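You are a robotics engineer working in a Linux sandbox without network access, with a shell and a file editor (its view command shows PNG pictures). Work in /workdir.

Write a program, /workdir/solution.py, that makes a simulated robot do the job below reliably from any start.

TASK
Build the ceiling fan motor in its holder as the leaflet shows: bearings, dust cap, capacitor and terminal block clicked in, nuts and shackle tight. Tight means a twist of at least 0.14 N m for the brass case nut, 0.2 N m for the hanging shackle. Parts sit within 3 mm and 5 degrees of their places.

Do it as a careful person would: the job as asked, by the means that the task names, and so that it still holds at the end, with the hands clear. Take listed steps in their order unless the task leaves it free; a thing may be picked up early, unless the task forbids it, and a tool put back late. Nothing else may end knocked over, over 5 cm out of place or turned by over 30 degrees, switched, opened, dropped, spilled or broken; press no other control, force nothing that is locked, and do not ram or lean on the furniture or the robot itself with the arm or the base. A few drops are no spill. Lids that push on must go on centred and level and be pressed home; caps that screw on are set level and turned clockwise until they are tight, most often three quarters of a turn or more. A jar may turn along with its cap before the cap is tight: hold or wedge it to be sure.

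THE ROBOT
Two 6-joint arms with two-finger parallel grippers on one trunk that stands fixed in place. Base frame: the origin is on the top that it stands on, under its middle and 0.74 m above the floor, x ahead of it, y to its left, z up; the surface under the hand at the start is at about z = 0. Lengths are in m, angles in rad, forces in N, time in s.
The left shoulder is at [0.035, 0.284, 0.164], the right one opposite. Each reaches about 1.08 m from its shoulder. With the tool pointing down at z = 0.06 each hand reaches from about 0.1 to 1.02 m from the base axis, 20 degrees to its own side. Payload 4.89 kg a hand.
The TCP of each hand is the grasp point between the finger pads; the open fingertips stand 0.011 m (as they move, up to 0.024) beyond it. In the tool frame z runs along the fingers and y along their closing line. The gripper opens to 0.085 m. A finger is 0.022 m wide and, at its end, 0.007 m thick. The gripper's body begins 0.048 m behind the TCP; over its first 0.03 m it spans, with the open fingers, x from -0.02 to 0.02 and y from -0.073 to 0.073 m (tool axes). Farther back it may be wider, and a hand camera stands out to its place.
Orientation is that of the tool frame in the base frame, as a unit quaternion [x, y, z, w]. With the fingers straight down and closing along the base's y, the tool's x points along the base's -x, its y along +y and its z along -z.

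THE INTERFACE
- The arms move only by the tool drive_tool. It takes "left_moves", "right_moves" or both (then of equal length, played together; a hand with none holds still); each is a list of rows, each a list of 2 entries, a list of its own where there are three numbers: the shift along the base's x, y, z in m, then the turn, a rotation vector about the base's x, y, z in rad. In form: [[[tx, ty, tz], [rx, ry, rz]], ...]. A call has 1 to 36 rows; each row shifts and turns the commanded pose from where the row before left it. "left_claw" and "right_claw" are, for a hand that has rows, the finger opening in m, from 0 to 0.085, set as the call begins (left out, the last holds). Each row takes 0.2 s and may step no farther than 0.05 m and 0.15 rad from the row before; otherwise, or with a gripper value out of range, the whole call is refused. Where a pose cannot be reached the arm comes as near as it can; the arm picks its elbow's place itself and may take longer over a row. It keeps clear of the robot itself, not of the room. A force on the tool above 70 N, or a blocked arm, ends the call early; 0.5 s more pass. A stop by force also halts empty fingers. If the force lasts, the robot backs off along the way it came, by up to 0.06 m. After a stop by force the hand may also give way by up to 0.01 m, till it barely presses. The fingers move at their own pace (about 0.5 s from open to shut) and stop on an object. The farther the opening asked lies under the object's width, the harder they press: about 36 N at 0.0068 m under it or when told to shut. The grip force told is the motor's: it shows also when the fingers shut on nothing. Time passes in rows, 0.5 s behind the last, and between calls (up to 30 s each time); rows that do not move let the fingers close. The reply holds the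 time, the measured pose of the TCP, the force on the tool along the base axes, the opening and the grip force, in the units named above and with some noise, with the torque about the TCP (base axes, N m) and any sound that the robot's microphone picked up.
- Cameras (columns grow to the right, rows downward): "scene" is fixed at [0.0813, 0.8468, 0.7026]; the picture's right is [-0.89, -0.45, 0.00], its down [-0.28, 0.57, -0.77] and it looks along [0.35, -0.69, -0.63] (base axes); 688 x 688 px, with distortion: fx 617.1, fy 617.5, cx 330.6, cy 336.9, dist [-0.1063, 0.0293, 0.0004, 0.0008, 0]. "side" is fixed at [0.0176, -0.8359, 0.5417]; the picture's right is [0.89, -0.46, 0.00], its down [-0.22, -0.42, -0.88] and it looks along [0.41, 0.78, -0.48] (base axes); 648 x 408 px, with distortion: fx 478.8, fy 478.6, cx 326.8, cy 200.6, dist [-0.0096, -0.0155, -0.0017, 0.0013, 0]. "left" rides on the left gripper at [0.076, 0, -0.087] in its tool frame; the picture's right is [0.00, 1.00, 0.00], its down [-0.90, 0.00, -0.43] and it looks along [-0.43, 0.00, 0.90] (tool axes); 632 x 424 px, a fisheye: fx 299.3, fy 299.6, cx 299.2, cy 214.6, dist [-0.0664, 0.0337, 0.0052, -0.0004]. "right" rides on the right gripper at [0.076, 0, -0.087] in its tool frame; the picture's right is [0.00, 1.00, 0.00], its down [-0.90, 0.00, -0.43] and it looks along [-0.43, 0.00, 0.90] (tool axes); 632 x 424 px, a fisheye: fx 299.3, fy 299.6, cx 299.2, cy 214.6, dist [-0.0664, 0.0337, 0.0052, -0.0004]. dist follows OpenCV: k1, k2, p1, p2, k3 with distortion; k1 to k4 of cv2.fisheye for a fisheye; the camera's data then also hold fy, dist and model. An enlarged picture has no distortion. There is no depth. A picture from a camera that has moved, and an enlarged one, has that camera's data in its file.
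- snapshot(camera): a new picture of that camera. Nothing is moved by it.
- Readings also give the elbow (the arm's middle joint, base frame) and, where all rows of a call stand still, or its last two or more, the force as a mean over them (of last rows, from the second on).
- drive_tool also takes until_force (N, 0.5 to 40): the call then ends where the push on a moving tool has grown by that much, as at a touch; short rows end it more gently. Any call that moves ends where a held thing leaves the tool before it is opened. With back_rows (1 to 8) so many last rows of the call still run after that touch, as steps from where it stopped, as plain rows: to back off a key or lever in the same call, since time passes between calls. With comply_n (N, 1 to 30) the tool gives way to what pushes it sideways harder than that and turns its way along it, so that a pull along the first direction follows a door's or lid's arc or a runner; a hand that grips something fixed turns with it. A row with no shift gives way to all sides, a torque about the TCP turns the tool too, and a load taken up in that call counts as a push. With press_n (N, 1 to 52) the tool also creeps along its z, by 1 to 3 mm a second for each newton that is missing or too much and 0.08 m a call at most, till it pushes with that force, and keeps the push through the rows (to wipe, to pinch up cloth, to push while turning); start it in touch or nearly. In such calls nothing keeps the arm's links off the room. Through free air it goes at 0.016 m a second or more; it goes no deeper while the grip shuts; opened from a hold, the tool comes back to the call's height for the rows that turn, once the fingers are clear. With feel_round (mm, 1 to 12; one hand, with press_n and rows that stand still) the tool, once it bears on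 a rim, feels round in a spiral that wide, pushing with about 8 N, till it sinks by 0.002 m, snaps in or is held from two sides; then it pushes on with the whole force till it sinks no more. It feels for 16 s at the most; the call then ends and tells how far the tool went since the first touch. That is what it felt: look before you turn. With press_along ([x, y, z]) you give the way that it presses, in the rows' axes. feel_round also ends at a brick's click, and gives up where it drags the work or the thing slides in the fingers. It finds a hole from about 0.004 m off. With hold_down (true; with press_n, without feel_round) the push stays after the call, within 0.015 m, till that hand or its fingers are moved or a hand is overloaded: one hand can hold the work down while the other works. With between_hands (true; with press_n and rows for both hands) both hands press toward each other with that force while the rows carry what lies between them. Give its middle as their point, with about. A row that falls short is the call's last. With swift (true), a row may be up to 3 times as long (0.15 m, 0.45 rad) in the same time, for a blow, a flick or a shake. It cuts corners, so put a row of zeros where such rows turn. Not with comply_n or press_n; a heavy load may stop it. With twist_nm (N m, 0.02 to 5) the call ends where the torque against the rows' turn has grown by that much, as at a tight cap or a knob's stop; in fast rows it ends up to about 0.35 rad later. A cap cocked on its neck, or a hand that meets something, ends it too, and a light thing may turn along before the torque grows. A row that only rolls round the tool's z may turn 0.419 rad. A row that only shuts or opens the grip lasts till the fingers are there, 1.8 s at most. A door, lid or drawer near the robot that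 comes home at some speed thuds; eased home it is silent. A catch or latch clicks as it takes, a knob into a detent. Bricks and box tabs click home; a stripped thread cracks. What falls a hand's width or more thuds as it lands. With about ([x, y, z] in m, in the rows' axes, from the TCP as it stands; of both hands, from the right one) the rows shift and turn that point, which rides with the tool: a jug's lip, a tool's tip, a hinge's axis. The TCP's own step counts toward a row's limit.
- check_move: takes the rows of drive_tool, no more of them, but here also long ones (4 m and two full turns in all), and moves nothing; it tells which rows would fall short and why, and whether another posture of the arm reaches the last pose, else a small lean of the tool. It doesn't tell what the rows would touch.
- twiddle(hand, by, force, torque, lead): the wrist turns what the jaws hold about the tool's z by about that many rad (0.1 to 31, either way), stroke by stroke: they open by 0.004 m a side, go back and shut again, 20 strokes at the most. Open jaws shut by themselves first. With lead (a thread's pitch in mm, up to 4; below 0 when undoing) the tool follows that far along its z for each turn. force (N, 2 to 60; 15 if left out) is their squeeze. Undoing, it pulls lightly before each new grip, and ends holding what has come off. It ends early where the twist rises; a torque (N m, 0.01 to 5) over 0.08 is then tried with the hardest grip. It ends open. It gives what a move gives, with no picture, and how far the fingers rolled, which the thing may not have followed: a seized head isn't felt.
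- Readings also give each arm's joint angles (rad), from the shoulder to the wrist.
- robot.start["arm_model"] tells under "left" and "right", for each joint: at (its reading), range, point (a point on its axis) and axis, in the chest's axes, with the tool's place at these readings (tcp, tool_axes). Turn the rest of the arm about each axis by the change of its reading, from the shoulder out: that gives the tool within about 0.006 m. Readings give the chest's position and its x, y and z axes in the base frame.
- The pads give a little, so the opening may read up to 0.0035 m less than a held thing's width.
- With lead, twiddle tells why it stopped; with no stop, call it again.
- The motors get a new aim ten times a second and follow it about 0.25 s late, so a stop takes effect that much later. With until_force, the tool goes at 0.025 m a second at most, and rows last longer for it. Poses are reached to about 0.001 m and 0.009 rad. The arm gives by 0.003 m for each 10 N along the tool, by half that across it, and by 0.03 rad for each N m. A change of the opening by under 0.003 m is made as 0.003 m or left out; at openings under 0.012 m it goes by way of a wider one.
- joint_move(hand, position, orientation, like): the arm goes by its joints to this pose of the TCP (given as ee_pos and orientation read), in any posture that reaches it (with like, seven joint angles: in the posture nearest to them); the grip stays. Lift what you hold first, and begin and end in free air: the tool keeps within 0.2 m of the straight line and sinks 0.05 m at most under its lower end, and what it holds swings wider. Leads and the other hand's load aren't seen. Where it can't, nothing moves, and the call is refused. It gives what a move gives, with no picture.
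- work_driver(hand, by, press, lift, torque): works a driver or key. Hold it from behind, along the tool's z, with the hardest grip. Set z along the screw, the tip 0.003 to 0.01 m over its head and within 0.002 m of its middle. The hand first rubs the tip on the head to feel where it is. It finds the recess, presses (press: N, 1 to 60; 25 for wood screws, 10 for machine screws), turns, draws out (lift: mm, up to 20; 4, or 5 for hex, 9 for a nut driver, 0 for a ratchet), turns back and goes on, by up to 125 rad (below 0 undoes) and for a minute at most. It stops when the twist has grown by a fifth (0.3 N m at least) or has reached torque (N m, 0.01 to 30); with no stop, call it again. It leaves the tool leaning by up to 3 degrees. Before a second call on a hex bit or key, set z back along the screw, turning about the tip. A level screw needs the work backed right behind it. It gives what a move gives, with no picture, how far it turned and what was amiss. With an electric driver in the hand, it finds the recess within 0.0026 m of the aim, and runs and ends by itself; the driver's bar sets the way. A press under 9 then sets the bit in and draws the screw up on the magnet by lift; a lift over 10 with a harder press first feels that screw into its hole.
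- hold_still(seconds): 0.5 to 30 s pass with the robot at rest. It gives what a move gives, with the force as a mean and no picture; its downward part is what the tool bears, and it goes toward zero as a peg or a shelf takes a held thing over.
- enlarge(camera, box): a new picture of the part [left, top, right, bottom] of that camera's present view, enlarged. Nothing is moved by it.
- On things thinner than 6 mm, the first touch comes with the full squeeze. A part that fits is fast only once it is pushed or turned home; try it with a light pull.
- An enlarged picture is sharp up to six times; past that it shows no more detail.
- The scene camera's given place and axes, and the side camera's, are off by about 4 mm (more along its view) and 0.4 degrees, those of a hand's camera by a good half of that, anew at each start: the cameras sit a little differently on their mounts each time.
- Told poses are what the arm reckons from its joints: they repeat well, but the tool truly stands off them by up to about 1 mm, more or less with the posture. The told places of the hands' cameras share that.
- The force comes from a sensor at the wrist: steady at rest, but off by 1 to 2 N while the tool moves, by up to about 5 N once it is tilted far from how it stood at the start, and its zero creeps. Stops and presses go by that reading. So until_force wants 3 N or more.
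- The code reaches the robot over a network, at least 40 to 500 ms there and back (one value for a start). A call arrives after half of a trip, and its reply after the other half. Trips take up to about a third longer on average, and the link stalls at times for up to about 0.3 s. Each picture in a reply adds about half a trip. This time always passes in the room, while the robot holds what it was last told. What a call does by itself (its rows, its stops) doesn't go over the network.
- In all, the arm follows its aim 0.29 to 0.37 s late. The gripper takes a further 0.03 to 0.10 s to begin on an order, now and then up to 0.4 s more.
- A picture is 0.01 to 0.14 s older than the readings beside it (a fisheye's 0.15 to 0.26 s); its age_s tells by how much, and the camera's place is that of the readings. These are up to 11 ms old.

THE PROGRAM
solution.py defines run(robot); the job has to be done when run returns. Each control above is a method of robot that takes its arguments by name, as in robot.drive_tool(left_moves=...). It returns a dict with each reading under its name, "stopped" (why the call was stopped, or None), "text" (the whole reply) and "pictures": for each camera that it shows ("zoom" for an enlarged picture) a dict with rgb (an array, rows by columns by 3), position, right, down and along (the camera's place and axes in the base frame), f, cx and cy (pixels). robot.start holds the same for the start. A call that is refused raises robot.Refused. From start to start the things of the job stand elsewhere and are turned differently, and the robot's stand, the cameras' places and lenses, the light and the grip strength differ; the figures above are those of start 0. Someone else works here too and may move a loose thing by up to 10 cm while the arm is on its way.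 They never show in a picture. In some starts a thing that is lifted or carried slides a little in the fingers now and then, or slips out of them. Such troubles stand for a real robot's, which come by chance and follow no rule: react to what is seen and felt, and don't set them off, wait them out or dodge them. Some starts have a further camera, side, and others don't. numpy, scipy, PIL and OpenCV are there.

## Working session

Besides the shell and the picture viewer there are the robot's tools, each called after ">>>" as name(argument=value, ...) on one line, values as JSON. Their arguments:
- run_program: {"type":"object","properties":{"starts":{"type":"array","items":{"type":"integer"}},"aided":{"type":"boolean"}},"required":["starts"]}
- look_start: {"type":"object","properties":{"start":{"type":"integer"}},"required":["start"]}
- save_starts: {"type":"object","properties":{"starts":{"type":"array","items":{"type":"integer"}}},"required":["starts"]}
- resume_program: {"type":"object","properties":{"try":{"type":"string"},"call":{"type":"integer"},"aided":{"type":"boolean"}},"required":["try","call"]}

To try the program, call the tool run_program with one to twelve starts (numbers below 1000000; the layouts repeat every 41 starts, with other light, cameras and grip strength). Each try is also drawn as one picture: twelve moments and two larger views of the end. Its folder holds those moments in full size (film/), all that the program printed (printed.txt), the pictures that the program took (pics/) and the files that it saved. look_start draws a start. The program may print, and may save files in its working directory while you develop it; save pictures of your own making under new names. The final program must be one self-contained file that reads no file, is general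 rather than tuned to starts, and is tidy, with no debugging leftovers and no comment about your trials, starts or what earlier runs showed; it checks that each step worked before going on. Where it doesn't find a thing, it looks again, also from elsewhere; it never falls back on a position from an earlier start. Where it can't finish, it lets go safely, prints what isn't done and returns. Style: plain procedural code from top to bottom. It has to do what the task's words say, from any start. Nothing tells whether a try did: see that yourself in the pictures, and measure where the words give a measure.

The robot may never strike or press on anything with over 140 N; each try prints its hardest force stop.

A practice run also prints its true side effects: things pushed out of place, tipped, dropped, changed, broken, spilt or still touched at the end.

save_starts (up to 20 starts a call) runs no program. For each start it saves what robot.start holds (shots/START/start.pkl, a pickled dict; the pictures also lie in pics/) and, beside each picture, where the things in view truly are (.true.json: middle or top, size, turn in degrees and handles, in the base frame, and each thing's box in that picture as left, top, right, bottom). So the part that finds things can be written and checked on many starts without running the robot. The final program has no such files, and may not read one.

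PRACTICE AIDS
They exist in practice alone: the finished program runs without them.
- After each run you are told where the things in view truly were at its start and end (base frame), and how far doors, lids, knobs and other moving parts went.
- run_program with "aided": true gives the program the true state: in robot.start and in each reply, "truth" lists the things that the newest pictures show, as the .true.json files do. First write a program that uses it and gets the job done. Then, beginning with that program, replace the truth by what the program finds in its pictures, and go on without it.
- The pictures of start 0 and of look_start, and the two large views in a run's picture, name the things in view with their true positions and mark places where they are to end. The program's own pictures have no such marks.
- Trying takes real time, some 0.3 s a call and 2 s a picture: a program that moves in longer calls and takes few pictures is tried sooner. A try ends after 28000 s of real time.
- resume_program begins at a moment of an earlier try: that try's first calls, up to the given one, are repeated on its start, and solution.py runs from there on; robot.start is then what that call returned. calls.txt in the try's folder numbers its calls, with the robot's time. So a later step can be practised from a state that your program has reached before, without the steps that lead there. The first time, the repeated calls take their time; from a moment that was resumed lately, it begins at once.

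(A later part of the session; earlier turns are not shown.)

```bash
cd /workdir; cat src/40_move.py
```

```text
# ---------------------------------------------------------------- keeping clear of things

NEUTRAL = np.array([0.25, -0.05, 1.62, 1.57, 1.571, 0.25])
PARKS = [np.array([q1, -0.2, 1.7, 1.5, 1.571, 0.]) for q1 in (-0.5, -1.5, 0.)]
TRUNK = np.array([(0, 0, z, 0.052) for z in np.arange(0, 0.2, 0.03)] + [(-0.02, 0, z, 0.04) for z in np.arange(0.2, 0.7, 0.05)])
CORNERS = np.array([(i, j, k) for i in (0, 1) for j in (0, 1) for k in (0, 1)])


def box_corners(boxes):
    return boxes[:, CORNERS, [0, 1, 2]]


def surroundings():
    """Points on the leaflet and over the neighbour's things."""
    slope = [(LEAFLET_FOOT + s * (LEAFLET_TOP[0] - LEAFLET_FOOT), s * LEAFLET_TOP[1]) for s in np.linspace(0, 1, 32)]
    points = [(x, y, z) for x, z in slope for y in np.linspace(-LEAFLET_HALF, LEAFLET_HALF, 44)]
    points += [(x, y, z) for x0, z in slope[::2] for x in np.arange(x0, WALL, 0.02) for y in (-LEAFLET_HALF, LEAFLET_HALF)]
    points += [(x, BENCH_SIDES[1] + y, z) for x in np.arange(-0.12, WALL, 0.015)
               for y, z in ((0.02, 0.015), (0.035, 0.03), (0.055, 0.04), (0.08, 0.05), (0.11, 0.06), (0.15, 0.06))]
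    return np.array(points) + W['case']['T'][:3, 3]


def arm_balls(hand, q):
    T, balls = arm_at(hand, q)
    fist = [(0, 0, -0.13, 0.06), (0.075, 0, -0.1, 0.04), (0, 0.035, -0.06, 0.05), (0, -0.035, -0.06, 0.05), (0, 0, -0.01, 0.06)]
    return np.vstack([balls, np.c_[moved(T, np.array(fist)[:, :3]), np.array(fist)[:, 3]]])


def scene(hand, without=(), park=None):
    """What the hand has to keep clear of, with the other arm where it is or at a parking place."""
    other = OTHER[hand]
    clouds = [cloud_of(thing) for thing in W['things'] if not any(thing is gone for gone in (*without, *W['held'].values()))]
    points = np.vstack(clouds + [W['surroundings']])
    return dict(points=np.ascontiguousarray(points.T, np.float32), tree=cKDTree(points, balanced_tree=False),
                balls=np.vstack([arm_balls(other, joints_of(other) if park is None else PARKS[park]), TRUNK]))


def hand_gap(T, boxes, points, most):
    """The room, up to most, between the hand and the points (3 rows). All but the pads need 2 mm more."""
    back = inverse(T).astype(np.float32)
    local = back[:3, :3] @ points + back[:3, 3:]
    x, y, z = local
    near = (abs(y) < boxes[:, 1, 1].max() + most) & (z < 0.025 + most) & (z > -0.16 - most)
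    near &= (abs(x) < 0.021 + most) | ((z < most - 0.079) & (abs(x - 0.0215) < 0.08 + most))
    gaps = box_gaps(boxes, local[:, near].T).min(1, initial=most + 0.002)
    return min(gaps[:2].min(), gaps[2:].min() - 0.002)


def arm_room(hand, T, boxes, around, q=None):
    """The room that the arm has to spare at this pose against itself, the other arm and the wall; None if it has none."""
    q = joints_for(hand, T) if q is None else q
    if q is None:
        return None
    balls = arm_at(hand, q)[1]
    others = around['balls']
    fist = (box_gaps(boxes, moved(inverse(T), others[:, :3])) - others[:, 3]).min()
    reach = max((balls[:, 0] + balls[:, 3]).max(), moved(T, box_corners(boxes))[..., 0].max())
    room = min(own_gap(T, balls, boxes) - 0.022, min(fist, ball_gap(balls[4:], others)) - 0.025, W['wall'] - reach - 0.01,
               (balls[20:, 2] - balls[20:, 3]).min() - 0.015,
               (around['tree'].query(balls[20:, :3], distance_upper_bound=0.1)[0] - balls[20:, 3]).min() - 0.01)
    return room if room >= 0 else None


def room_at(T, boxes, around, load=None, most=0.025):
    """The room, up to most, between the things and the hand with its load (points in the tool's frame)."""
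    heights = moved(T, box_corners(boxes))[..., 2].min(1)
    room = min(hand_gap(T, boxes, around['points'], most), heights[2:].min() + 0.003, heights[:2].min() + 0.01)
    if load is not None:
        points = moved(T, load)
        room = min(room, around['tree'].query(points, distance_upper_bound=most)[0].min(), points[:, 2].min())
    return room


# ---------------------------------------------------------------- moving

def call(name, **arguments):
    try:
        reply = getattr(W['robot'], name)(**arguments)
    except W['robot'].Refused as refusal:
        raise Trouble(f'{name} was refused: {refusal}')
    if 'left_ee_pos' in reply:
        W['reading'], W['pictured'] = reply, {}
        W['heard'] = W['heard'] or 'snap' in reply['text'] or 'click' in reply['text']
    return reply


def tool(hand):
    """The tool's pose: from its camera's place if a picture has just been taken, which is the steadier, else as read."""
    reading = W['reading']
    read = frame(reading[hand + '_ee_pos'] + np.mean(W['misread'][hand], 0),
                 Rotation.from_quat(reading[hand + '_orientation']).as_matrix())
    return shifted(W['pictured'].get(hand, read), W['offset'][hand])


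def joints_of(hand):
    q = np.array(W['reading'][hand + '_joint angles'])
    return np.delete(q, 2)


def opening(hand):
    return W['reading'][hand + '_width']


def grip_force(hand):
    return W['reading'][hand + '_grasp_force']


def force_on(hand):
    return np.array(W['reading'][hand + '_ft_force'])


def apart(A, B):
    """The distance and the angle between two poses."""
    return norm(B[:3, 3] - A[:3, 3]), norm(rotvec(B[:3, :3] @ A[:3, :3].T))


def straight(A, B, step=0.03):
    turn = rotvec(B[:3, :3] @ A[:3, :3].T)
    count = int(max(norm(B[:3, 3] - A[:3, 3]) / step, norm(turn) / min(0.12, 12 * step))) + 1
    return [shifted(turned(A, s * turn), s * (B[:3, 3] - A[:3, 3])) for s in np.arange(1, count + 1) / count]


def rows_for(poses):
    return [[(B[:3, 3] - A[:3, 3]).tolist(), rotvec(B[:3, :3] @ A[:3, :3].T).tolist()] for A, B in zip(poses, poses[1:])]


def drive(hand, poses, claw=None, wait=0, **options):
    """Drives the tool through the poses and then waits some rows. Tells why it stopped short, if it did."""
    rows = rows_for([W['aim'][hand]] + list(poses)) + [STILL] * wait
    if claw is not None:
        options[hand + '_claw'] = float(np.clip(claw, 0, 0.085))
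    for first in range(0, len(rows), 36):
        stopped = call('drive_tool', **{hand + '_moves': rows[first:first + 36]}, **options)['stopped']
        if stopped:
            break
    if len(poses):
        W['aim'][hand] = poses[-1]
    off, askew = apart(W['aim'][hand], tool(hand))
    if stopped and 'left the tool' in stopped and hand in W['held']:
        W['held'][hand]['slipped'] = True
    if stopped or 'press_n' in options or (off > 0.004 or askew > 0.04):
        W['aim'][hand] = tool(hand)
    return stopped


def glide(hand, T, step=0.02, **options):
    """Drives the tool straight to the pose. Empty fingers that spring back after a press do not stop it."""
    stopped = drive(hand, straight(W['aim'][hand], T, step), **options)
    if stopped and 'left the tool' in stopped and hand not in W['held']:
        stopped = drive(hand, straight(W['aim'][hand], T, step), **options)
    return stopped


def settle(hand, T, step=0.01):
    """Corrects the tool's pose in free air if it is read clearly off."""
    if apart(tool(hand), T)[0] > 0.0008:
        W['aim'][hand] = tool(hand)
        glide(hand, T, step, wait=1)


def by_joints(hand, stops):
    """Poses through the stops with all joints turning evenly; None if out of reach."""
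    poses = []
    for A, B in zip(stops, stops[1:]):
        a, b = joints_for(hand, A), joints_for(hand, B)
        if a is None or b is None:
            return None
        count = int(max(np.abs(b - a).max() / 0.1, *(np.array(apart(A, B)) / (0.03, 0.1)))) + 1
        corners = [A] + [arm_at(hand, a + (b - a) * s)[0] for s in np.arange(1, count) / count] + [B]
        poses += [T for C, D in zip(corners, corners[1:]) for T in straight(C, D, 0.042)]
    return poses


def load_of(hand):
    thing = W['held'].get(hand)
    return thing and moved(thing['grip'], thinned(form_of(thing)['cloud'], 200))


def wander(hand, A, B, free):
    """Poses from A to B, found by growing trees of postures from both ends till they meet; None if they do not."""
    def extend(tree, goal):
        way = tree[np.argmin(norm(np.array([way[-1] for way in tree]) - goal))]
        for q in np.linspace(way[-1], goal, int(np.abs(goal - way[-1]).max() / 0.04) + 2)[1:]:
            if not free(arm_at(hand, q)[0]):
                break
            way = way + [q]
            tree.append(way)
        return way

    ends, random = [joints_for(hand, T) for T in (A, B)], np.random.default_rng(0)
    trees = [[[q]] for q in ends]
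    for turn in range(1000):
        near = random.choice([NEUTRAL, trees[turn % 2][random.integers(len(trees[turn % 2]))][-1]])
        way = extend(trees[turn % 2], near + random.normal(0, random.choice([0.15, 0.5]), 6))
        back = extend(trees[1 - turn % 2], way[-1])
        if np.allclose(way[-1], back[-1]):
            postures = (way + back[-2::-1])[::-1 if turn % 2 else 1]
            return by_joints(hand, [A] + [arm_at(hand, q)[0] for q in postures[1:-1]] + [B])
    return None


def route(hand, A, B, boxes, around, load=None):
    """A clear way from A to B, over the top of things where need be, or None."""
    def clear(poses, least):
        fine = [T for C, D in zip(poses, poses[1:]) for T in straight(C, D, 0.022)]
        return all(arm_room(hand, T, boxes, around) is not None and room_at(T, boxes, around, load) >= least
                   for T in fine[-2::-1])

    def free(T):
        least = min(0.02, *(room + 0.2 * norm((T - end)[:3, 3]) for room, end in zip(ends, (A, B))))
        return T[2, 2] < -0.3 and arm_room(hand, T, boxes, around) is not None and room_at(T, boxes, around, load) >= least

    def raised(T, z):
        return shifted(T, max(0., z - T[2, 3]) * UP)

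    if joints_for(hand, A) is None or joints_for(hand, B) is None:
        return None
    ends = [room_at(T, boxes, around, load) - 0.002 for T in (A, B)]
    roll = joints_of(hand)[5]
    middles = [arm_at(hand, np.r_[q1, NEUTRAL[1:5], turn])[0] for turn in (roll, 0) for q1 in (NEUTRAL[0], -0.3, 0.8)]
    for middle in [None] + middles:
        for height in (0, 0.1, 0.16, 0.22, 0.28, 0.34):
            stops = [raised(A, height)] + [middle] * (middle is not None) + [raised(B, height)]
            across = by_joints(hand, stops)
            if across is None:
                continue
            least = min(0.018, *ends) if apart(A, B)[0] < 0.12 and height == 0 else 0.018
            if clear(stops[:1] + across, least) and clear([A, stops[0]], min(0.01, ends[0])) and clear([B, stops[-1]], min(0.01, ends[1])):
                return straight(A, stops[0]) * int(height > A[2, 3]) + across + straight(stops[-1], B) * int(height > B[2, 3])
    return wander(hand, A, B, free) if arm_room(hand, B, boxes, around) is not None else None


def travel(hand, T, claw=None, wait=1):
    """Takes the hand, with what it holds, through free air to the pose. It narrows its fingers first if there is room."""
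    start, around, widths = W['aim'][hand], scene(hand), [opening(hand)] + [claw] * (claw is not None)
    boxes, pause = hand_boxes(max(widths), min(widths)), []
    if widths[-1] < widths[0] - 0.01 and room_at(start, boxes, around) > 0.004:
        boxes, pause = hand_boxes(claw), [start] * 2
    poses = route(hand, start, T, boxes, around, load_of(hand))
    if poses is None:
        raise Trouble(f'no clear way for the {hand} hand')
    W['parked'][hand] = None
    stopped = drive(hand, pause + poses, claw, wait)
    if stopped or apart(tool(hand), T)[0] > 0.004:
        raise Trouble(f'the {hand} hand stopped on its way: {stopped}')


def first_free(hand, poses):
    """Takes the open hand to the first of the poses that it can get to. Tells whether there was one."""
    boxes, around = hand_boxes(0.085), scene(hand)
    for T in poses:
        if (arm_room(hand, T, boxes, around) or 0) > 0.005 and room_at(T, boxes, around) > 0.02 and route(hand, W['aim'][hand], T, boxes, around):
            travel(hand, T, claw=0.085)
            return True
    return False


def make_way(hand, park):
    """Parks the other arm, so that this one can work."""
    other = OTHER[hand]
    if W['parked'][other] != park:
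        if W['parked'][hand] is None and not W['held'].get(hand):
            travel(hand, arm_at(hand, PARKS[0])[0], wait=0)
            W['parked'][hand] = 0
        travel(other, arm_at(other, PARKS[park])[0], wait=0)
        W['parked'][other] = park


# ---------------------------------------------------------------- the hands' cameras

def camera_frame(picture):
    return frame(picture['position'], Rotation.from_matrix(np.c_[picture['right'], picture['down'], picture['along']]).as_matrix())


def note_camera(hand, picture):
    """Learns from a picture's data where the tool stands, and how far off its readings are."""
    W['pictured'][hand] = camera_frame(picture) @ inverse(frame(CAMERA_AT, CAMERA_AXES))
    W['misread'][hand].append(W['pictured'][hand][:3, 3] - W['reading'][hand + '_ee_pos'])
    aim, T = W['aim'].get(hand, tool(hand)), tool(hand)
    W['aim'][hand] = shifted(turned(aim, 0.4 * rotvec(T[:3, :3] @ aim[:3, :3].T)), 0.4 * (T - aim)[:3, 3])


def place_camera(pic):
    """Sets where the picture was taken from, with the camera's mount as it is known now."""
    T = shifted(pic['told'] @ W['mount'][pic['hand']], W['offset'][pic['hand']])
    pic.update(eye=T[:3, 3], axes=T[:3, :3].T)


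def hand_faces(hand):
    boxes = hand_boxes(opening(hand))[:9]
    faces = [brick(*(box.T.ravel() / MM), 'any')[0] for box in boxes]
    quads = [np.stack([g, np.roll(g, -1, 1), np.roll(g, (-1, -1), (0, 1)), np.roll(g, -1, 0)], 2)[:3] for g in faces]
    return moved(tool(hand), np.reshape(quads, (-1, 4, 3)))


def photo(hand, point, size):
    """An enlarged picture of what lies within size of the point."""
    lens = W['lens'][hand]
    v = moved(inverse(tool(hand) @ frame(CAMERA_AT, CAMERA_AXES) @ W['mount'][hand]), np.asarray(point))
    angle = np.arctan2(norm(v[:2]), v[2])
    uv = unit(v[:2]) * lens['f'] * angle * np.polyval([*lens['dist'][::-1], 1], angle ** 2) + (lens['cx'], lens['cy'])
    half = int(np.clip(lens['f'] * np.arctan2(size, norm(v)), 50, 170))
    u, v = np.clip(uv.round(), half, np.array(lens['rgb'].shape[1::-1]) - half).astype(int).tolist()
    picture = call('enlarge', camera=hand, box=[u - half, v - half, u + half, v + half])['pictures']['zoom']
    note_camera(hand, picture)
    pic = dict(rgb=np.ascontiguousarray(picture['rgb']), told=camera_frame(picture), f=float(picture['f']), hand=hand,
               centre=np.array([picture['cx'], picture['cy']], float), screens=[hand_faces(hand)], layers={})
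    place_camera(pic)
    return pic


def view_pose(R, point, distance, slant):
    """The pose with axes R from which the camera sees the point at that angle from the fingers' direction."""
    return frame(point - R @ (CAMERA_AT + distance * np.array([-np.sin(slant), 0, np.cos(slant)])), R)


def measure_mount(hand, pics):
    """Finds how the camera sits on its mount, from pictures of the case."""
    form, case = W['shapes']['case'], W['case']['T']
    prior = np.diag(np.array([8 * MM, 8 * MM, 0.2 * MM, 0.001, 0.001, 0.02] + [3 * MM] * 3 + [0.006] * 3) ** -2.)
    drift = np.zeros(12)
    for reach in (None, None, 1.5, 1., 0.7, 0.5, 0.35, 0.25, 0.25):
        rows, middle = [], moved(case, form['middle'])
        for pic in pics:
            if reach is None:
                shift = search(form, [case], [pic], 0.015)[0][1][:3, 3] - case[:3, 3]
                way = unit(np.cross(middle - pic['eye'], pic['axes'][:2]))
                points, offset, weight = np.array([middle] * 2), way @ shift, np.full(2, 0.02)
            else:
                points, way, offset, weight = edge_offsets(form, case, pic, reach * MM)
            rows.append(np.c_[way, np.cross(points - middle, way), -way @ pic['axes'].T,
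                              -np.cross(points - pic['eye'], way) @ pic['axes'].T, offset, weight])
        rows = np.vstack(rows)
        step = robust_step(rows[:, :12], rows[:, 12], rows[:, 13], (reach or 8) * MM, prior, drift)
        drift += step
        case = shifted(turned(case, step[3:6], middle), step[:3])
        W['mount'][hand] = W['mount'][hand] @ frame(step[6:9], rot(step[9:]))
        for pic in pics:
            place_camera(pic)
    return case
```

```bash
cd /workdir; cat src/50_look.py
```

```text
# ---------------------------------------------------------------- looking round

SEARCH_ORDER = [['cover'], ['canopy'], ['stator'], ['rotor ring'], ['carrier plate'],
                ['blue bearing', 'red bearing', 'dust cap'], ['washer'],
                ['capacitor', 'shackle', 'terminal block', 'sleeve', 'spacer', 'nut']]
KEYED = ('cover', 'carrier plate', 'terminal block', 'shackle')
PIECE_OF = {'shaft': ('stator',), 'stud': ('case',), 'stud in washer': ('case', 'washer')}
REVERSIBLE = ('red bearing', 'blue bearing', 'spacer', 'sleeve', 'washer')


def begin(robot):
    W.clear()
    W.update(robot=robot, reading=robot.start, shapes=build_shapes(), things=[], held={}, bench={}, aim={}, lens={},
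             pictured={}, misread={}, mount={}, offset={}, parked={}, last_seen=np.zeros(3), heard=False,
             misses=[], surroundings=np.array([[2., 0, 0]]), wall=1.)
    for hand in HANDS:
        W['misread'][hand], W['mount'][hand], W['offset'][hand], W['parked'][hand] = [], np.eye(4), np.zeros(3), None
        W['lens'][hand] = (robot.start if hand in robot.start['pictures'] else call('snapshot', camera=hand))['pictures'][hand]
        note_camera(hand, W['lens'][hand])


def measure_bench(hand, pics):
    tone = np.vstack([tones(pic['rgb'][::4, ::4]).reshape(-1, 3) for pic in pics])
    W['bench'][hand] = np.median(tone[(tone[:, 1] > 0.1) & (tone[:, 2] > 0.1)], 0)
    for pic in pics:
        pic['layers'].clear()


def from_above(hand, x, y):
    """A wide picture of the bench round this place, in a list that is empty if the hand cannot get there."""
    leans = (0.35, 0.55, 0.15) if x < 0.33 else (0., 0.2, 0.4)
    poses = [view_pose(downward(np.pi + yaw, lean), np.array([x - 0.07 * (lean == 0), y, z]), 0, 0)
             for z in (0.41, 0.37) for yaw in (0, 0.5, -0.5) for lean in leans]
    return [photo(hand, (x, y, 0), 0.2)] if first_free(hand, poses) else []


def spot_case(hand):
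    """Finds the case roughly."""
    for x, y in ((0.36, -0.03), (0.42, 0.1), (0.42, -0.15)):
        for pic in from_above(hand, x, y):
            measure_bench(hand, [pic])
            W.pop('case', None)
            for thing in find(['case'], [pic], []):
                if thing['score'] > 0.45:
                    return dict(thing, T=frame(thing['T'][:3, 3] * (1, 1, 0), rot(heading(thing['T'][:3, 0]) * UP)))
    raise Trouble('the case is nowhere to be seen')


def find_holder():
    """Finds the case in its holder, and measures on it the cameras' mounts and how the two arms' readings differ."""
    cases = {}
    for hand in HANDS:
        make_way(hand, 1)
        W['case'] = spot_case(hand)
        W['surroundings'], W['wall'] = surroundings(), W['case']['T'][0, 3] + WALL
        middle, pics = W['case']['T'][:3, 3] + 0.03 * UP, []
        for height, yaw in ((0.21, 0), (0.1, 0), (0.1, 2.2), (0.1, -2.2), (0.21, -1.6), (0.21, 1.6)):
            if first_free(hand, [frame(middle + height * UP, downward(np.pi + yaw * share)) for share in (1, 0.8, 0.6, 0.4)]):
                pics.append(photo(hand, middle, 0.092))
        if len(pics) < 4:
            raise Trouble(f'the {hand} hand cannot get round the case')
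        cases[hand] = measure_mount(hand, pics)
    middle = np.mean([T[:3, 3] for T in cases.values()], 0) * [1, 1, 0]
    for hand in HANDS:
        W['offset'][hand] = W['offset'][hand] + middle - cases[hand][:3, 3]
        W['aim'][hand] = shifted(W['aim'][hand], middle - cases[hand][:3, 3])
    W['case']['T'] = frame(middle, rot(np.mean([heading(T[:3, 0]) for T in cases.values()]) * UP))
    W['things'] = [W['case'], dict(kind='holder', T=W['case']['T'])]


def survey_places(shift=0.):
    """Each hand's places for pictures from above that together show the whole bench."""
    x, y, _ = W['case']['T'][:3, 3]
    return [(hand, ahead + shift, y + columns[i] + shift * MIRROR[hand][1])
            for hand, columns in (('left', (0.05, 0.3)), ('right', (-0.17, -0.4)))
            for ahead, i in ((0.22, 0), (x + 0.15, 0), (x + 0.2, 1), (0.27, 1))]


def survey_pictures():
    pics = []
    for hand in HANDS[::-1]:
        make_way(hand, 1)
        taken = [pic for place in survey_places() if place[0] == hand for pic in from_above(*place)]
        measure_bench(hand, taken)
        pics += taken
    return pics


def note_stand(stator):
    """Notes the wooden stand that a stator hides beneath it."""
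    W['things'] = [thing for thing in W['things'] if thing['kind'] != 'stand']
    W['things'].append(dict(kind='stand', T=frame(stator['T'][:3, 3] * (1, 1, 0))))


def add_found(wanted, pics):
    """Looks for the wanted kinds in the pictures and notes them as loose parts."""
    for group in SEARCH_ORDER:
        if group == ['washer'] and not known('tray'):
            washers = find(['washer'] * 2, pics, W['things'])
            W['things'] += find(['tray'], pics, W['things'] + washers) + find(['stand'], pics, W['things'])
            if known('stator') and not known('stand'):
                note_stand(known('stator')[0])
        W['things'] += [dict(thing, loose=True) for thing in find([kind for kind in wanted if kind in group], pics, W['things'])]


def known(kind):
    return [thing for thing in W['things'] if thing['kind'] == kind]


def forget(thing):
    W['things'] = [other for other in W['things'] if other is not thing]


def screened(pic, thing):
    """The picture, with the other things that hide some of this one noted as its screens."""
    points, screens = thinned(cloud_of(thing), 60), pic['screens'][:1]
    for other in W['things']:
        near = norm(middle_of(other) - middle_of(thing)) < form_of(other)['size'] + form_of(thing)['size'] + 0.06
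        if near and other is not thing and other['kind'] not in PIECE_OF.get(thing['kind'], ()):
            faces = moved(other['T'], form_of(other)['faces'])
            if hidden(pic['eye'], points + 0.001 * UP, faces).mean() > 0.03:
                screens = screens + [faces]
    return dict(pic, screens=screens)


def unobstructed(eye, thing):
    """The share of the thing that no other thing hides from there."""
    points, share = thinned(cloud_of(thing), 30) + 0.002 * UP, 1.
    line = np.linspace(middle_of(thing), eye, 12)
    for other in W['things']:
        if other is not thing and norm(line - middle_of(other)).min() < form_of(other)['size'] + form_of(thing)['size']:
            share -= hidden(moved(inverse(other['T']), eye), moved(inverse(other['T']), points), form_of(other)['faces']).mean()
    return share


def hand_costs(point):
    """How far it goes against the grain to use each hand at this point."""
    return {hand: 3 * max(0., point[1] * MIRROR[hand][1] + 0.03) + 0.15 * (W['parked'][hand] is not None) for hand in HANDS}


def close_ups(thing, size):
    """Two pictures of the thing from near by, from directions that differ."""
    point, boxes, costs = middle_of(thing), hand_boxes(0.085), hand_costs(middle_of(thing))
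    options = []
    for side, park, yaw in product(HANDS, range(len(PARKS)), np.arange(12) * np.pi / 6):
        away = abs(rotvec(downward(yaw) @ tool(side)[:3, :3].T)[2])
        away += 8 * abs(thing['T'][:3, 2] @ level(yaw + np.pi / 2)) ** 2 * (thing['kind'] == 'capacitor')
        cost = costs[side] + 0.3 * (W['parked'][OTHER[side]] != park) + 0.1 * away
        for lean, far in product((0, 0.3, 0.55, 0.8), (0, 0.07, 0.14)):
            slants = (lean * 0.6 - 0.08, lean * 0.3 + 0.5)
            options += [(cost + lean + 12 * far + extra, side, park, yaw, lean, far, np.add(slants, shift))
                        for extra, shift in ((0, (0, 0)), (0.7, (0.3, 0.2)), (0.7, (0, -0.2)))]
    arounds = {(side, park): scene(side, park=park) for side in HANDS for park in range(len(PARKS))}
    best = (np.inf,)
    for cost, side, park, yaw, lean, far, slants in sorted(options, key=lambda option: option[0]):
        if cost > best[0]:
            break
        poses = [view_pose(downward(yaw, lean), point, 0.185 + 0.8 * size + far, slant) for slant in slants]
        around = arounds[side, park]
        if all(arm_room(side, T, boxes, around) is not None and room_at(T, boxes, around) > 0.02 for T in poses):
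            cost += 2 * sum(1 - unobstructed(moved(T, CAMERA_AT), thing) for T in poses)
            best = min(best, (cost, side, park, poses), key=lambda item: item[0])
    if best[0] == np.inf:
        raise Trouble(f"no view of the {thing['kind']}")
    _, side, park, poses = best
    make_way(side, park)
    pics = []
    for T in poses:
        travel(side, T, claw=0.085)
        pics.append(photo(side, point, size))
    return pics


def leaning_axes(kind):
    """All ways a part may lie or lean, some 15 degrees apart."""
    tips = [np.zeros(3)] + [level(a * 2 * np.pi / n) * angle for angle, n in ((0.27, 6), (0.55, 12), (0.8, 12)) for a in range(n)]
    kept, round_part = [], kind not in ('shackle', 'terminal block')
    for tip in tips if round_part else tips[:7]:
        for way, period, _ in KINDS[kind][3][:None if round_part else 1]:
            for R in rest_axes(way, period):
                R = rot(tip) @ R
                nearest = max((abs(R[:, 2] @ K[:, 2]) if kind in REVERSIBLE else R[:, 2] @ K[:, 2] for K in kept), default=0)
                if not round_part or nearest < 0.975:
                    kept.append(R)
    return kept


def best_pose(kind, axes, middle, pics, reach, tries):
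    """The best match in the pictures of a part with one of these axes, round the middle: (score, pose)."""
    form = W['shapes'][kind]
    poses = [frame(middle - R @ form['middle'], R) for R in axes]
    best = (-1, None)
    for _, T in search(form, poses, pics, reach, 0.8 * MM, np.arange(-14, 15, 2) * MM)[:tries]:
        T = search(form, [T], pics, 2 * MM, 0.5 * MM, np.arange(-3, 4) * MM)[0][1]
        T = fit(form, T, pics, (2, 2, 2, 6, 6, 6), reaches=(1.5, 1, 0.7, 0.5, 0.35, 0.25))
        best = max(best, (match(form, T, pics), T), key=lambda item: item[0])
    return best


def lay_flat(thing, pics):
    """Puts a part that was measured as lying nearly flat on something exactly so."""
    form, T = form_of(thing), thing['T']
    ups = [rot(way)[2] * sign for way, _, _ in KINDS[thing['kind']][3] for sign in (1, -1)]
    if thing['kind'] not in KEYED and len(ups) > 2:
        ups.append(unit(T[2, :3] * (1, 1, 0)))
    up = max(ups, key=lambda up: up @ T[2, :3])
    if up @ T[2, :3] > np.cos(0.07):
        T = turned(T, swing(T[:3, :3] @ up, UP), middle_of(thing))
        low = (form['cloud'] @ up).min() + T[2, 3]
        others = [other for other in W['things'] if other is not thing]
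        drop = min((z - low for z in supports(middle_of(thing), others)), key=abs)
        T = shifted(T, drop * UP * (abs(drop) < 0.0025))
        thing['T'] = fit(form, T, pics, (1, 1, 0.02, 0.02, 0.02, 2), reaches=(0.7, 0.5, 0.35, 0.25))


def turned_to_marks(marks, T, pics, span):
    """The pose turned about its own axis, by up to span degrees, to where the pictures show its holes or studs."""
    form = W['shapes'][marks]
    poses = [T @ frame(R=rot(angle * UP)) for angle in np.radians(np.arange(-span, span + 0.1, 0.5))]
    T = max(poses, key=lambda T: sum(match_map(form, T, pic, shrink_for(pic, T, 0.7 * MM), 0)[0, 0] for pic in pics))
    return fit(form, T, pics, (0.01, 0.01, 0.01, 0.01, 0.01, 1), T[:3, :3], reaches=(0.7, 0.5, 0.35))


def red_end_first(T, pics):
    """The capacitor's pose, or that pose end for end, whichever has its red end where the pictures show it."""
    form = W['shapes']['capacitor']

    def merit(T):
        redness = 0
        for pic in pics:
            uv, paint, area = painted(form, T, pic, 2000)
            red = paint == list(PAINTS).index('copper')
            if red.any():
                redness += slide_sum(layer(pic, 1, 'copper'), uv[red], area[red, None], 1, 0)[0, 0] - 0.5 * area[red].sum()
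        return match(form, T, pics) + redness / (20 * MM) ** 2

    return max((T, fit(form, T @ frame(38 * MM * UP, rot(ON_HEAD)), pics, (1, 1, 1, 2, 2, 2))), key=merit)


def inspect(thing):
    """Measures a loose part's pose, and its kind, from near by. Tells whether it was there."""
    kind, middle, small = thing['kind'], middle_of(thing), form_of(thing)['size'] < 0.04
    pics = close_ups(thing, form_of(thing)['size'] + 0.016)
    pics = [screened(pic, thing) if small else pic for pic in pics]
    axes = [rot([0, 0, yaw]) @ thing['T'][:3, :3] for yaw in (0, -0.15, 0.15)]
    score, T = best_pose(kind, axes, middle, pics, 0.01, 2)
    if score < 0.72 and small:
        for other in ('nut', 'spacer') if kind in ('nut', 'spacer') else (kind,):
            rival = best_pose(other, leaning_axes(other), middle, pics, 0.012, 6)
            if rival[0] > score + 0.02:
                (score, T), kind = rival, other
    if score < 0.42:
        return False
    if kind != thing['kind']:
        doubles = [other for other in W['things'] if other.get('loose') and other['kind'] == kind and not other.get('sure')]
        if doubles:
            min(doubles, key=lambda other: other['score'])['kind'] = thing['kind']
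    thing.update(kind=kind, T=red_end_first(T, pics) if kind == 'capacitor' else T, score=score, sure=True)
    lay_flat(thing, pics)
    if kind == 'cover':
        thing['T'] = turned_to_marks('holes', thing['T'], pics, 60)
    if kind == 'stator' and ON_STAND / 2 < thing['T'][2, 3] < 2 * ON_STAND and tilt_of(thing['T']) < 0.1:
        note_stand(thing)
    for tray in known('tray') if kind == 'washer' else ():
        across, _, height = moved(inverse(tray['T']), middle_of(thing)) / MM - (RAIL, 0, 0)
        tray['T'] = tray['T'] @ frame((across * MM * (abs(across) < 8 and height > 18), 0, 0))
    return True


def look_near(thing, spot):
    """Forgets where a part was that has dropped or been moved, and looks for it round the spot."""
    forget(thing)
    W['last_seen'], hand = spot, min(HANDS, key=hand_costs(spot).get)
    make_way(hand, 1)
    pics = from_above(hand, max(spot[0], 0.22), spot[1])
    for found in find([thing['kind']], pics, W['things']) if pics else ():
        log('found near', found['kind'], round(found['score'], 2), mm(middle_of(found)))
        W['things'] += [dict(found, loose=True, chosen=1)] * (found['score'] > 0.42)


def confirmed(thing, kind):
    """Inspects a part, and looks for it if it is not there. Tells whether it is there and of this kind."""
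    if not inspect(thing):
        look_near(thing, middle_of(thing))
        return False
    return thing['kind'] == kind


def locate(kind):
    """A loose part of this kind, measured from near by. If none is where it was, the bench is searched again."""
    for _ in range(4):
        loose = [thing for thing in known(kind) if thing.get('loose')]
        if loose:
            thing = max(loose, key=lambda thing: thing['score'] + (thing['T'][2, 2] > 0.95) + thing.get('chosen', 0))
            if confirmed(thing, kind):
                return thing
    phantoms, near = [], W['last_seen']
    for shift in (0, 0.06):
        pics = []
        places = sorted(survey_places(shift), key=lambda place: norm(near[:2] - place[1:]))
        for hand, x, y in places:
            make_way(hand, 1)
            pics += from_above(hand, x, y)
            last = (hand, x, y) == places[-1]
            for _ in range(3 if last else 1):
                for thing in find([kind], pics if last else pics[-1:], W['things'] + phantoms):
                    log('found again', kind, round(thing['score'], 2), mm(middle_of(thing)))
                    if last or thing['score'] > 0.5:
                        phantoms.append(dict(thing))
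                        W['things'].append(thing)
                        thing['loose'] = True
                        if not inspect(thing):
                            forget(thing)
                        elif thing['kind'] == kind:
                            return thing
    raise Lost(f'the {kind} cannot be found')
```

```bash
cd /workdir; cat src/60_grip.py src/70_handle.py
```

```text
# ---------------------------------------------------------------- choosing a grip

# Of each part, in mm: half its width at the grip, the stretch of its height that the pads may touch and how low they
# may reach as it is fitted. Then in degrees the least, the best and the greatest lean of the hand for fitting it.
GRIPS = {'red bearing': (16, 0, 10, 5, (-30, 10, 50)),
         'rotor ring': (6.2, 3, 17, 9, (-30, 0, 30)),
         'stator': (4.9, 116, 148, 100, (-50, 0, 50)),
         'spacer': (10.7, 0, 14, 3, (-60, 40, 60)),
         'cover': (22, 25, 36.5, 26.5, (30, 40, 60)),
         'washer': (8, 0, 2, -4.5, (-20, 0, 30)),
         'nut': (9.9, 16, 28, 14, (0, 0, 0)),
         'blue bearing': (17.5, 0, 11, 5, (20, 40, 60)),
         'dust cap': (25, 0, 11, 1.5, (20, 40, 60)),
         'carrier plate': (9.4, 11, 27.8, 11.5, (0, 30, 60)),
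         'terminal block': (15, 0, 11.5, 6, (-40, 0, 40)),
         'capacitor': (12.6, 18, 38, 18, (-50, 0, 50)),
         'sleeve': (9.4, 8, 27, 8, (0, 30, 60)),
         'canopy': (14.8, 56, 68, 57.5, (0, 30, 50)),
         'shackle': (16.2, 32, 53, 28, (0, 0, 0))}
FINGER_ROOM = 0.004
STEEPEST = np.radians(62)


def stations(kind, T):
    """Where the part can be gripped: a frame whose y is the closing line, the width, and the length along z to touch."""
    half, low, high = np.array(GRIPS[kind][:3]) * MM
    middle, found = (low + high) / 2 * UP, []
    for yaw in range(0, 360, 90 if kind in ('terminal block', 'shackle') else 15):
        R = rot(np.radians(yaw) * UP)
        width = {'terminal block': 0.0154, 'shackle': 0.0266}.get(kind, 2 * half) if yaw % 180 else 2 * half
        for out in (0.0537, -0.0537) if kind == 'rotor ring' else (0,):
            found.append((frame(middle + out * R[:, 1], R), width, high - low))
    if abs(T[2, 2]) < 0.5 and kind in ('nut', 'spacer', 'sleeve', 'capacitor', 'shackle'):
        length, up = W['shapes'][kind]['height'], unit(T[2, :3] * [1, 1, 0])
        found += [(frame(length / 2 * UP, np.c_[cross(way, up), way, up]), length, 0.01) for way in (UP, -UP)]
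    return found


def seat_pads(S, width, length, lean, floors, aside):
    """The tool's pose on the part that gives the pads the best touch at a station, and the length of that touch.

    floors: planes (normal, height) in the part's frame that the pads stay above. aside: where on the pads it lies."""
    R, tip = S[:3, :3] @ downward(0, lean), finger_reach(width)
    x, z = (grid.ravel() * MM for grid in np.meshgrid([aside / MM] if aside else np.arange(-12, 12.1), np.arange(-15, 40, 0.5)))
    corners = box_corners(hand_boxes(width + 2 * FINGER_ROOM, width)[:2]).reshape(-1, 3)
    along = np.linspace(-0.5, 0.5, 25) * length
    across, depth = x[:, None] + along * np.sin(lean), tip - z[:, None] + along * np.cos(lean)
    touching = (abs(across) < 0.0095) * (depth > 0.0025) * (depth < 0.0355)
    for normal, height in floors:
        n = normal @ R
        touching *= ((corners @ n).min() - x * n[0] - z * n[2] + normal @ S[:3, 3] > height - 1e-5)[:, None]
    firm = length * np.mean(touching * np.minimum(1, 0.3 + depth / 0.008), 1)
    i = np.argmax((firm - 0.2 * abs(x) + 0.02 * z + 1) * (firm > 0))
    return frame(S[:3, 3] - R @ (x[i], 0, z[i]), R), length * touching[i].mean()


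def grips_on(thing, fitting, thorough):
    """Grips on the part as it lies, each with a cost. With fitting, only those with which it can be fitted.

    With thorough, also those that take it with the pads' edges or high up."""
    kind, grips = thing['kind'], []
    floor, (least, best, most) = GRIPS[kind][3] * MM, GRIPS[kind][4]
    ground = cloud_of(thing)[:, 2].min() + (floor if kind == 'washer' else 0.0015)
    rises, asides = ((0, 0.005, 0.0115), (0, -0.005, 0.005, -0.008, 0.008)) if thorough else ((0, 0.005), (0,))
    if kind == 'washer':
        rises, asides = (0,), (-0.004,)
    flipped = turned(thing['T'], thing['T'][:3, 0] * np.pi, middle_of(thing))
    for T in (thing['T'], flipped) if kind in REVERSIBLE else (thing['T'],):
        seats = {}
        for S, width, length in stations(kind, T):
            slope, lengthwise = abs(T[2, :3] @ S[:3, 1]), S[2, 2] < 0.9
            for lean in range(least, most + 1, 10) if fitting else range(-170, 181, 10):
                steep = np.pi - tilt_of(T[:3, :3] @ S[:3, :3] @ downward(0, np.radians(lean)))
                if steep > STEEPEST or slope > 0.6 or (lengthwise and fitting):
                    continue
                for rise, aside in product(rises, asides):
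                    floors = [(T[2, :3], ground + rise - T[2, 3])]
                    floors += [(UP, floor if fitting else 0.0015)] * (abs(lean) < 62 and not lengthwise)
                    key = (lean, rise, aside, width, *np.round(T[2, :3] @ S[:3, :3], 2))
                    if key not in seats:
                        G, touch = seat_pads(S, width, length, np.radians(lean), floors, aside)
                        seats[key] = inverse(S) @ G, touch
                    G, touch = seats[key]
                    if touch > min(0.002, 0.4 * length) and not (grips and np.allclose(grips[-1]['G'], S @ G)):
                        cost = 0.3 * steep ** 2 + 2 * slope + 20 * rise + 30 * abs(aside) + 0.004 / (touch + 0.002)
                        grips.append(dict(cost=cost + 0.01 * abs(lean - best) * fitting, T=T, S=S, G=S @ G, width=width, lean=lean))
    return grips


def boxes_for(grip):
    return hand_boxes(grip['width'] + 2 * FINGER_ROOM, grip['width'])


def hover_height(thing, T, width):
    """How far the hand has to rise from its grip for the fingertips to be well above the part."""
    tips = moved(T, box_corners(hand_boxes(width)[:2]))[..., 2].min()
    return max(cloud_of(thing)[:, 2].max() - tips + 0.012, 0.03)


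def crowding(room):
    """The cost of having so little room."""
    return np.inf if room < 0.0007 else 0.0015 / room


def hand_cost(T, boxes, around):
    """The cost, for its lack of room, of the hand's coming straight down to this pose."""
    cost = 0
    for z in (0, 0.012, 0.03):
        if cost < np.inf:
            cost = max(cost, crowding(room_at(shifted(T, z * UP), boxes, around, most=0.01)))
    return cost


def arm_fits(hand, T, boxes, around, rise):
    """Tells whether the arm can take this pose, rise from it, and still has a little room to roll."""
    rooms = (arm_room(hand, shifted(T, z * UP), boxes, around) for z in {0, rise / 2, rise})
    return all(room is not None for room in rooms) and abs(joints_for(hand, T)[5]) < JOINT_HIGH[5] - 0.12


def best_goal(hand, grip, goals, around):
    """Of the (cost, pose) goals for the part the one that suits this grip best: (cost, pose of the tool)."""
    boxes, options, best = boxes_for(grip), [], (np.inf, None)
    for cost, goal in goals:
        T = goal @ grip['G']
        q = joints_for(hand, T)
        if q is not None:
            options.append((cost + 0.1 * abs(q[5]) + 0.1 * abs(q[4] - np.pi / 2), T))
    for cost, T in sorted(options, key=lambda option: option[0]):
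        if cost + crowding(0.008) < best[0]:
            cost += hand_cost(T, boxes, around)
            if cost < best[0] and arm_fits(hand, T, boxes, around, 0.09):
                best = (cost, T)
    return best


def misses_like(T):
    """How often a grip with about this pose of the tool has gone wrong."""
    return sum(norm((T - M)[:3, 3]) < 0.02 and T[:3, 2] @ M[:3, 2] > 0.9 and abs(T[:3, 1] @ M[:3, 1]) > 0.85 for M in W['misses'])


def plan_grip(thing, goals_for, fitting, thorough=False):
    """The best hand and grip to take the part from where it lies to one of its goals; None if there is none."""
    arounds = {(hand, park): scene(hand, [thing], park) for hand in HANDS for park in range(len(PARKS))}
    own, costs = np.float32(thinned(form_of(thing)['cloud'], 1500).T), hand_costs(middle_of(thing))
    options = [(grip['cost'] + missed + costs[hand] + 0.3 * (W['parked'][OTHER[hand]] != park), hand, park, grip)
               for grip in grips_on(thing, fitting, thorough) for missed in [misses_like(grip['T'] @ grip['G'])]
               for hand, park in arounds]
    ends, best = {}, dict(cost=np.inf)
    for cost, hand, park, grip in sorted(options, key=lambda option: option[0]):
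        G, T, boxes, around = grip['G'], grip['T'] @ grip['G'], boxes_for(grip), arounds[hand, park]
        key = (hand, park, *np.round(np.r_[inverse(G)[:3, 3] * 10, G[2, :3], G[0, :3] * (thing['kind'] in KEYED)], 3))
        if cost + grip.get('crowding', 0.15) + ends.get(key, (0.3,))[0] >= best['cost']:
            continue
        if 'crowding' not in grip:
            nearly_shut = hand_boxes(grip['width'] + 2 * FINGER_ROOM, grip['width'] + 0.003)
            grip['crowding'] = hand_cost(T, boxes, around) if hand_gap(G, nearly_shut, own, 0.002) > 0.0005 else np.inf
        cost += grip['crowding']
        if cost < best['cost'] and arm_fits(hand, T, boxes, around, hover_height(thing, T, grip['width'])):
            if key not in ends:
                ends[key] = best_goal(hand, grip, goals_for(hand, grip, around), around)
            if cost + ends[key][0] < best['cost']:
                best = dict(grip, hand=hand, park=park, goal=ends[key][1] @ inverse(G), cost=cost + ends[key][0])
    return best if 'hand' in best else None


def free_spots(thing):
    """For each hand the places on the bench with the most room for setting the part down."""
    tree, spots = cKDTree(scene('right', [thing])['points'][:2].T), {}
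    grid = np.array([(x, y, 0) for x in np.arange(0.2, 0.63, 0.015) for y in np.arange(-0.5, 0.45, 0.015)])
    grid = grid[[within_reach('part', spot + (0.06, 0, 0)) and within_reach('part', spot - (0, 0.05, 0)) for spot in grid]]
    room = tree.query(grid[:, :2])[0] - form_of(thing)['size']
    for hand in HANDS:
        reach = norm((grid * MIRROR[hand] - SHOULDER)[:, :2])
        cost = (0.015 / np.clip(room, 1e-4, 0.06) + 5 * np.maximum(0, abs(reach - 0.48) - 0.12) + 0.5 * norm(grid - middle_of(thing))
                + 3 * np.maximum(0, (grid * MIRROR[hand])[:, 1] - 0.1))
        spots[hand] = []
        for i in np.argsort(cost):
            if len(spots[hand]) < 3 and room[i] > 0.012 and all(norm(grid[i] - spot) > 0.06 for _, spot in spots[hand]):
                spots[hand].append((cost[i], grid[i]))
    return spots


def plan_move(thing):
    """A plan to set the part down at a free place: upright, or else on its side so that it can be stood up next."""
    kind, spots, boxes = thing['kind'], free_spots(thing), hand_boxes(0.04)
    places = {}
    for hand in HANDS:
        around = scene(hand, [thing], 0)
        places[hand] = [(cost, spot, R) for cost, spot in spots[hand] for R in rest_axes(UPRIGHT, 360, 30)]
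        for cost, spot, R in list(places[hand]) if len(KINDS[kind][3]) > 1 else ():
            T = frame(spot + R @ (0.025, 0, 0.025), R @ downward(0, -0.6))
            if hand_cost(T, boxes, around) < 0.2 and arm_fits(hand, T, boxes, around, 0.05) and norm(spot - middle_of(thing)) > 0.02:
                places[hand] += [(cost + 3, spot, R @ rot(ON_SIDE) @ rot(turn * UP)) for turn in (0, np.pi)]

    def goals_for(hand, grip, around):
        S = grip['S'][:3, :3]
        roll = rot(-heading(S[:, 0] if S[2, 2] > 0.9 else S[:, 2]) * UP)
        return [(cost, resting(kind, R @ roll, spot)) for cost, spot, R in places[hand]
                if (R @ roll @ grip['G'][:3, :3])[2, 2] < -np.cos(STEEPEST) and abs(R[2] @ roll @ S[:, 1]) < 0.1]

    return plan_grip(thing, goals_for, False) or plan_grip(thing, goals_for, False, True)


# ---------------------------------------------------------------- picking up and setting down

def lower(hand, T, force=5, step=0.002):
    """Lowers the tool to the pose, or till it meets something. Tells how far above the pose it has ended."""
    glide(hand, T, step, until_force=force)
    return tool(hand)[2, 3] - T[2, 3]


def rise(hand, height, **options):
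    return glide(hand, shifted(W['aim'][hand], height * UP), 0.012, **options)


def set_fingers(hand, width):
    drive(hand, [], claw=width, wait=4)


def shut_on(hand, kind, width):
    """Grips a part: a washer gently, lest it flips, and the rubber sleeve so lightly that it stays round."""
    if kind == 'sleeve':
        for squeeze in (0.0012, 0.0016, 0.002):
            set_fingers(hand, width + FINGER_ROOM)
            set_fingers(hand, width - squeeze)
            log('sleeve', mm(squeeze), mm(opening(hand)), grip_force(hand))
            if grip_force(hand) > 1.8:
                break
    else:
        for claw in (0.0175, 0.0135) if kind == 'washer' else (0,):
            set_fingers(hand, claw)


def gripping(hand, kind, width, give):
    """Tells whether the fingers stand on a part of this width, or of up to give less."""
    return -give < opening(hand) - width < 0.0028 and (grip_force(hand) > 4 or kind == 'sleeve')


def holding(hand):
    """Makes sure that the part is still between the fingers."""
    thing = W['held'][hand]
    if thing['slipped'] or not gripping(hand, thing['kind'], thing['width'], 0.0025):
        raise Missing(f"the {thing['kind']} has left the fingers")


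def look_again(hand, thing):
    """Makes sure, from just above it, that the part still lies as it was measured."""
    form = form_of(thing)
    pics = [screened(photo(hand, middle_of(thing), form['size'] + 0.01), thing)]
    here, best = (fit(form, T, pics, (1, 1, 0.2, 0.3, 0.3, 2), reaches=(1, 0.7, 0.5, 0.35))
                  for T in (thing['T'], search(form, [thing['T']], pics, 0.008, 0.5 * MM)[0][1]))
    scores = [match(form, T, pics, alone=False) for T in (here, best)]
    log('hover', thing['kind'], pics[0].get('name'), np.round(scores, 2), 'here', mm(here[:3, 3] - thing['T'][:3, 3]), deg(rotvec(here[:3, :3] @ thing['T'][:3, :3].T)), 'best', mm(best[:3, 3] - thing['T'][:3, 3]))
    T = best if scores[1] > scores[0] + 0.12 else here
    if max(scores) < 0.3 or apart(T, thing['T'])[0] > 0.0035:
        raise Missing(f"the {thing['kind']} has been moved")
    thing['T'] = T


def pick_up(thing, plan):
    hand, wide = plan['hand'], plan['width'] + 2 * FINGER_ROOM
    thing['T'] = plan['T']
    height = hover_height(thing, thing['T'] @ plan['G'], plan['width'])
    make_way(hand, plan['park'])
    W['misses'].append(thing['T'] @ plan['G'])
    travel(hand, shifted(thing['T'] @ plan['G'], height * UP), claw=wide, wait=2)
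    look_again(hand, thing)
    grasp = thing['T'] @ plan['G']
    heights = [height, *np.arange(height - 0.002, 0.01, -0.004), 0.008, 0.006, 0.004, 0.002, 0]
    if drive(hand, [shifted(grasp, z * UP) for z in heights], until_force=6) and apart(tool(hand), grasp)[0] > 0.002:
        rise(hand, height)
        raise Missing(f"the fingers met something at the {thing['kind']}")
    settle(hand, grasp)
    off = moved(inverse(tool(hand)), grasp[:3, 3])
    shut_on(hand, thing['kind'], plan['width'])
    log('gripped', mm(off), 'width', mm(opening(hand)), mm(plan['width']), W['reading'][hand + '_grasp_force'], force_on(hand))
    if not gripping(hand, thing['kind'], plan['width'], 0.007):
        set_fingers(hand, wide)
        rise(hand, height)
        raise Missing(f"the fingers missed the {thing['kind']}")
    W['misses'].pop()
    thing.update(grip=shifted(inverse(plan['G']), 0.5 * off * (1, 0, 1)), width=opening(hand), wide=wide, slipped=False)
    W['held'][hand] = thing
    rise(hand, 0.045, wait=1)
    holding(hand)


def look_in_hand(hand):
    """Measures how the part sits in the fingers, also where it has slid or turned in them."""
    thing = W['held'][hand]
    holding(hand)
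    form, T, closing = form_of(thing), tool(hand) @ thing['grip'], tool(hand)[:3, 1]
    middle = moved(T, form['middle'])
    pics = [photo(hand, middle, form['size'] + 0.012)]
    ray = unit(middle - pics[0]['eye'])
    axes = np.c_[unit(cross(closing, ray)), closing, unit(ray - closing * (ray @ closing))]
    large, reaches = form['size'] > 0.04, (1.5, 1, 0.7, 0.5, 0.35, 0.25)
    F = fit(form, T, pics, (1, 2, 0.3 if large else 0.03, 0.3, 0.5 if large else 0.1, 0.3), axes, reaches)
    poses = [shifted(turned(T, angle * closing, middle), -drop * UP)
             for angle in np.radians(np.arange(-30, 31, 3)) for drop in (-0.003, 0, 0.003, 0.006, 0.01)]
    slid = max((fit(form, S, pics, (2, 2, 1 if large else 0.2, 1, 3, 1), axes, reaches)
                for _, S in search(form, poses, pics, 0.003, 0.5 * MM)[:8]), key=lambda S: evidence(form, S, pics))
    for name, S in (('in hand', F), ('  slid', slid)):
        log(name, pics[0]['name'], round(match(form, T, pics), 2), round(match(form, S, pics), 2), round(evidence(form, S, pics)), mm((moved(S, form['middle']) - middle) @ tool(hand)[:3, :3]), deg(rotvec(S[:3, :3] @ T[:3, :3].T) @ tool(hand)[:3, :3]))
    if match(form, slid, pics) > match(form, F, pics) + 0.1 and evidence(form, slid, pics) > 1.3 * evidence(form, F, pics):
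        F = slid
    if thing['kind'] == 'sleeve' and match(form, F, pics) < 0.3:
        thing['slipped'] = True
        holding(hand)
    if thing['kind'] == 'cover':
        F = turned_to_marks('holes', F, pics, 5)
    thing['grip'] = inverse(tool(hand)) @ F


def carrying(hand, T):
    """The pose of the tool that puts the part it holds at this pose."""
    return T @ inverse(W['held'][hand]['grip'])


def let_go(hand):
    """Opens the fingers and notes where the part is."""
    thing = W['held'].pop(hand)
    thing['T'] = tool(hand) @ thing['grip']
    set_fingers(hand, thing['wide'])
    return thing


def set_down(hand, T):
    travel(hand, carrying(hand, shifted(T, 0.03 * UP)))
    look_in_hand(hand)
    if lower(hand, carrying(hand, shifted(T, 0.006 * UP)), 5, 0.003) > 0.002:
        W['things'].append(dict(kind='lump', T=frame(moved(T, form_of(W['held'][hand])['middle']) * (1, 1, 0))))
        raise Trouble('something lies in the way')
    short = lower(hand, carrying(hand, shifted(T, -0.004 * UP)), 3.5, 0.001)
    log('set down', mm(short - 0.004))
    thing = let_go(hand)
    thing.update(T=T, sure=False)
    rise(hand, hover_height(thing, tool(hand), thing['wide']))
```

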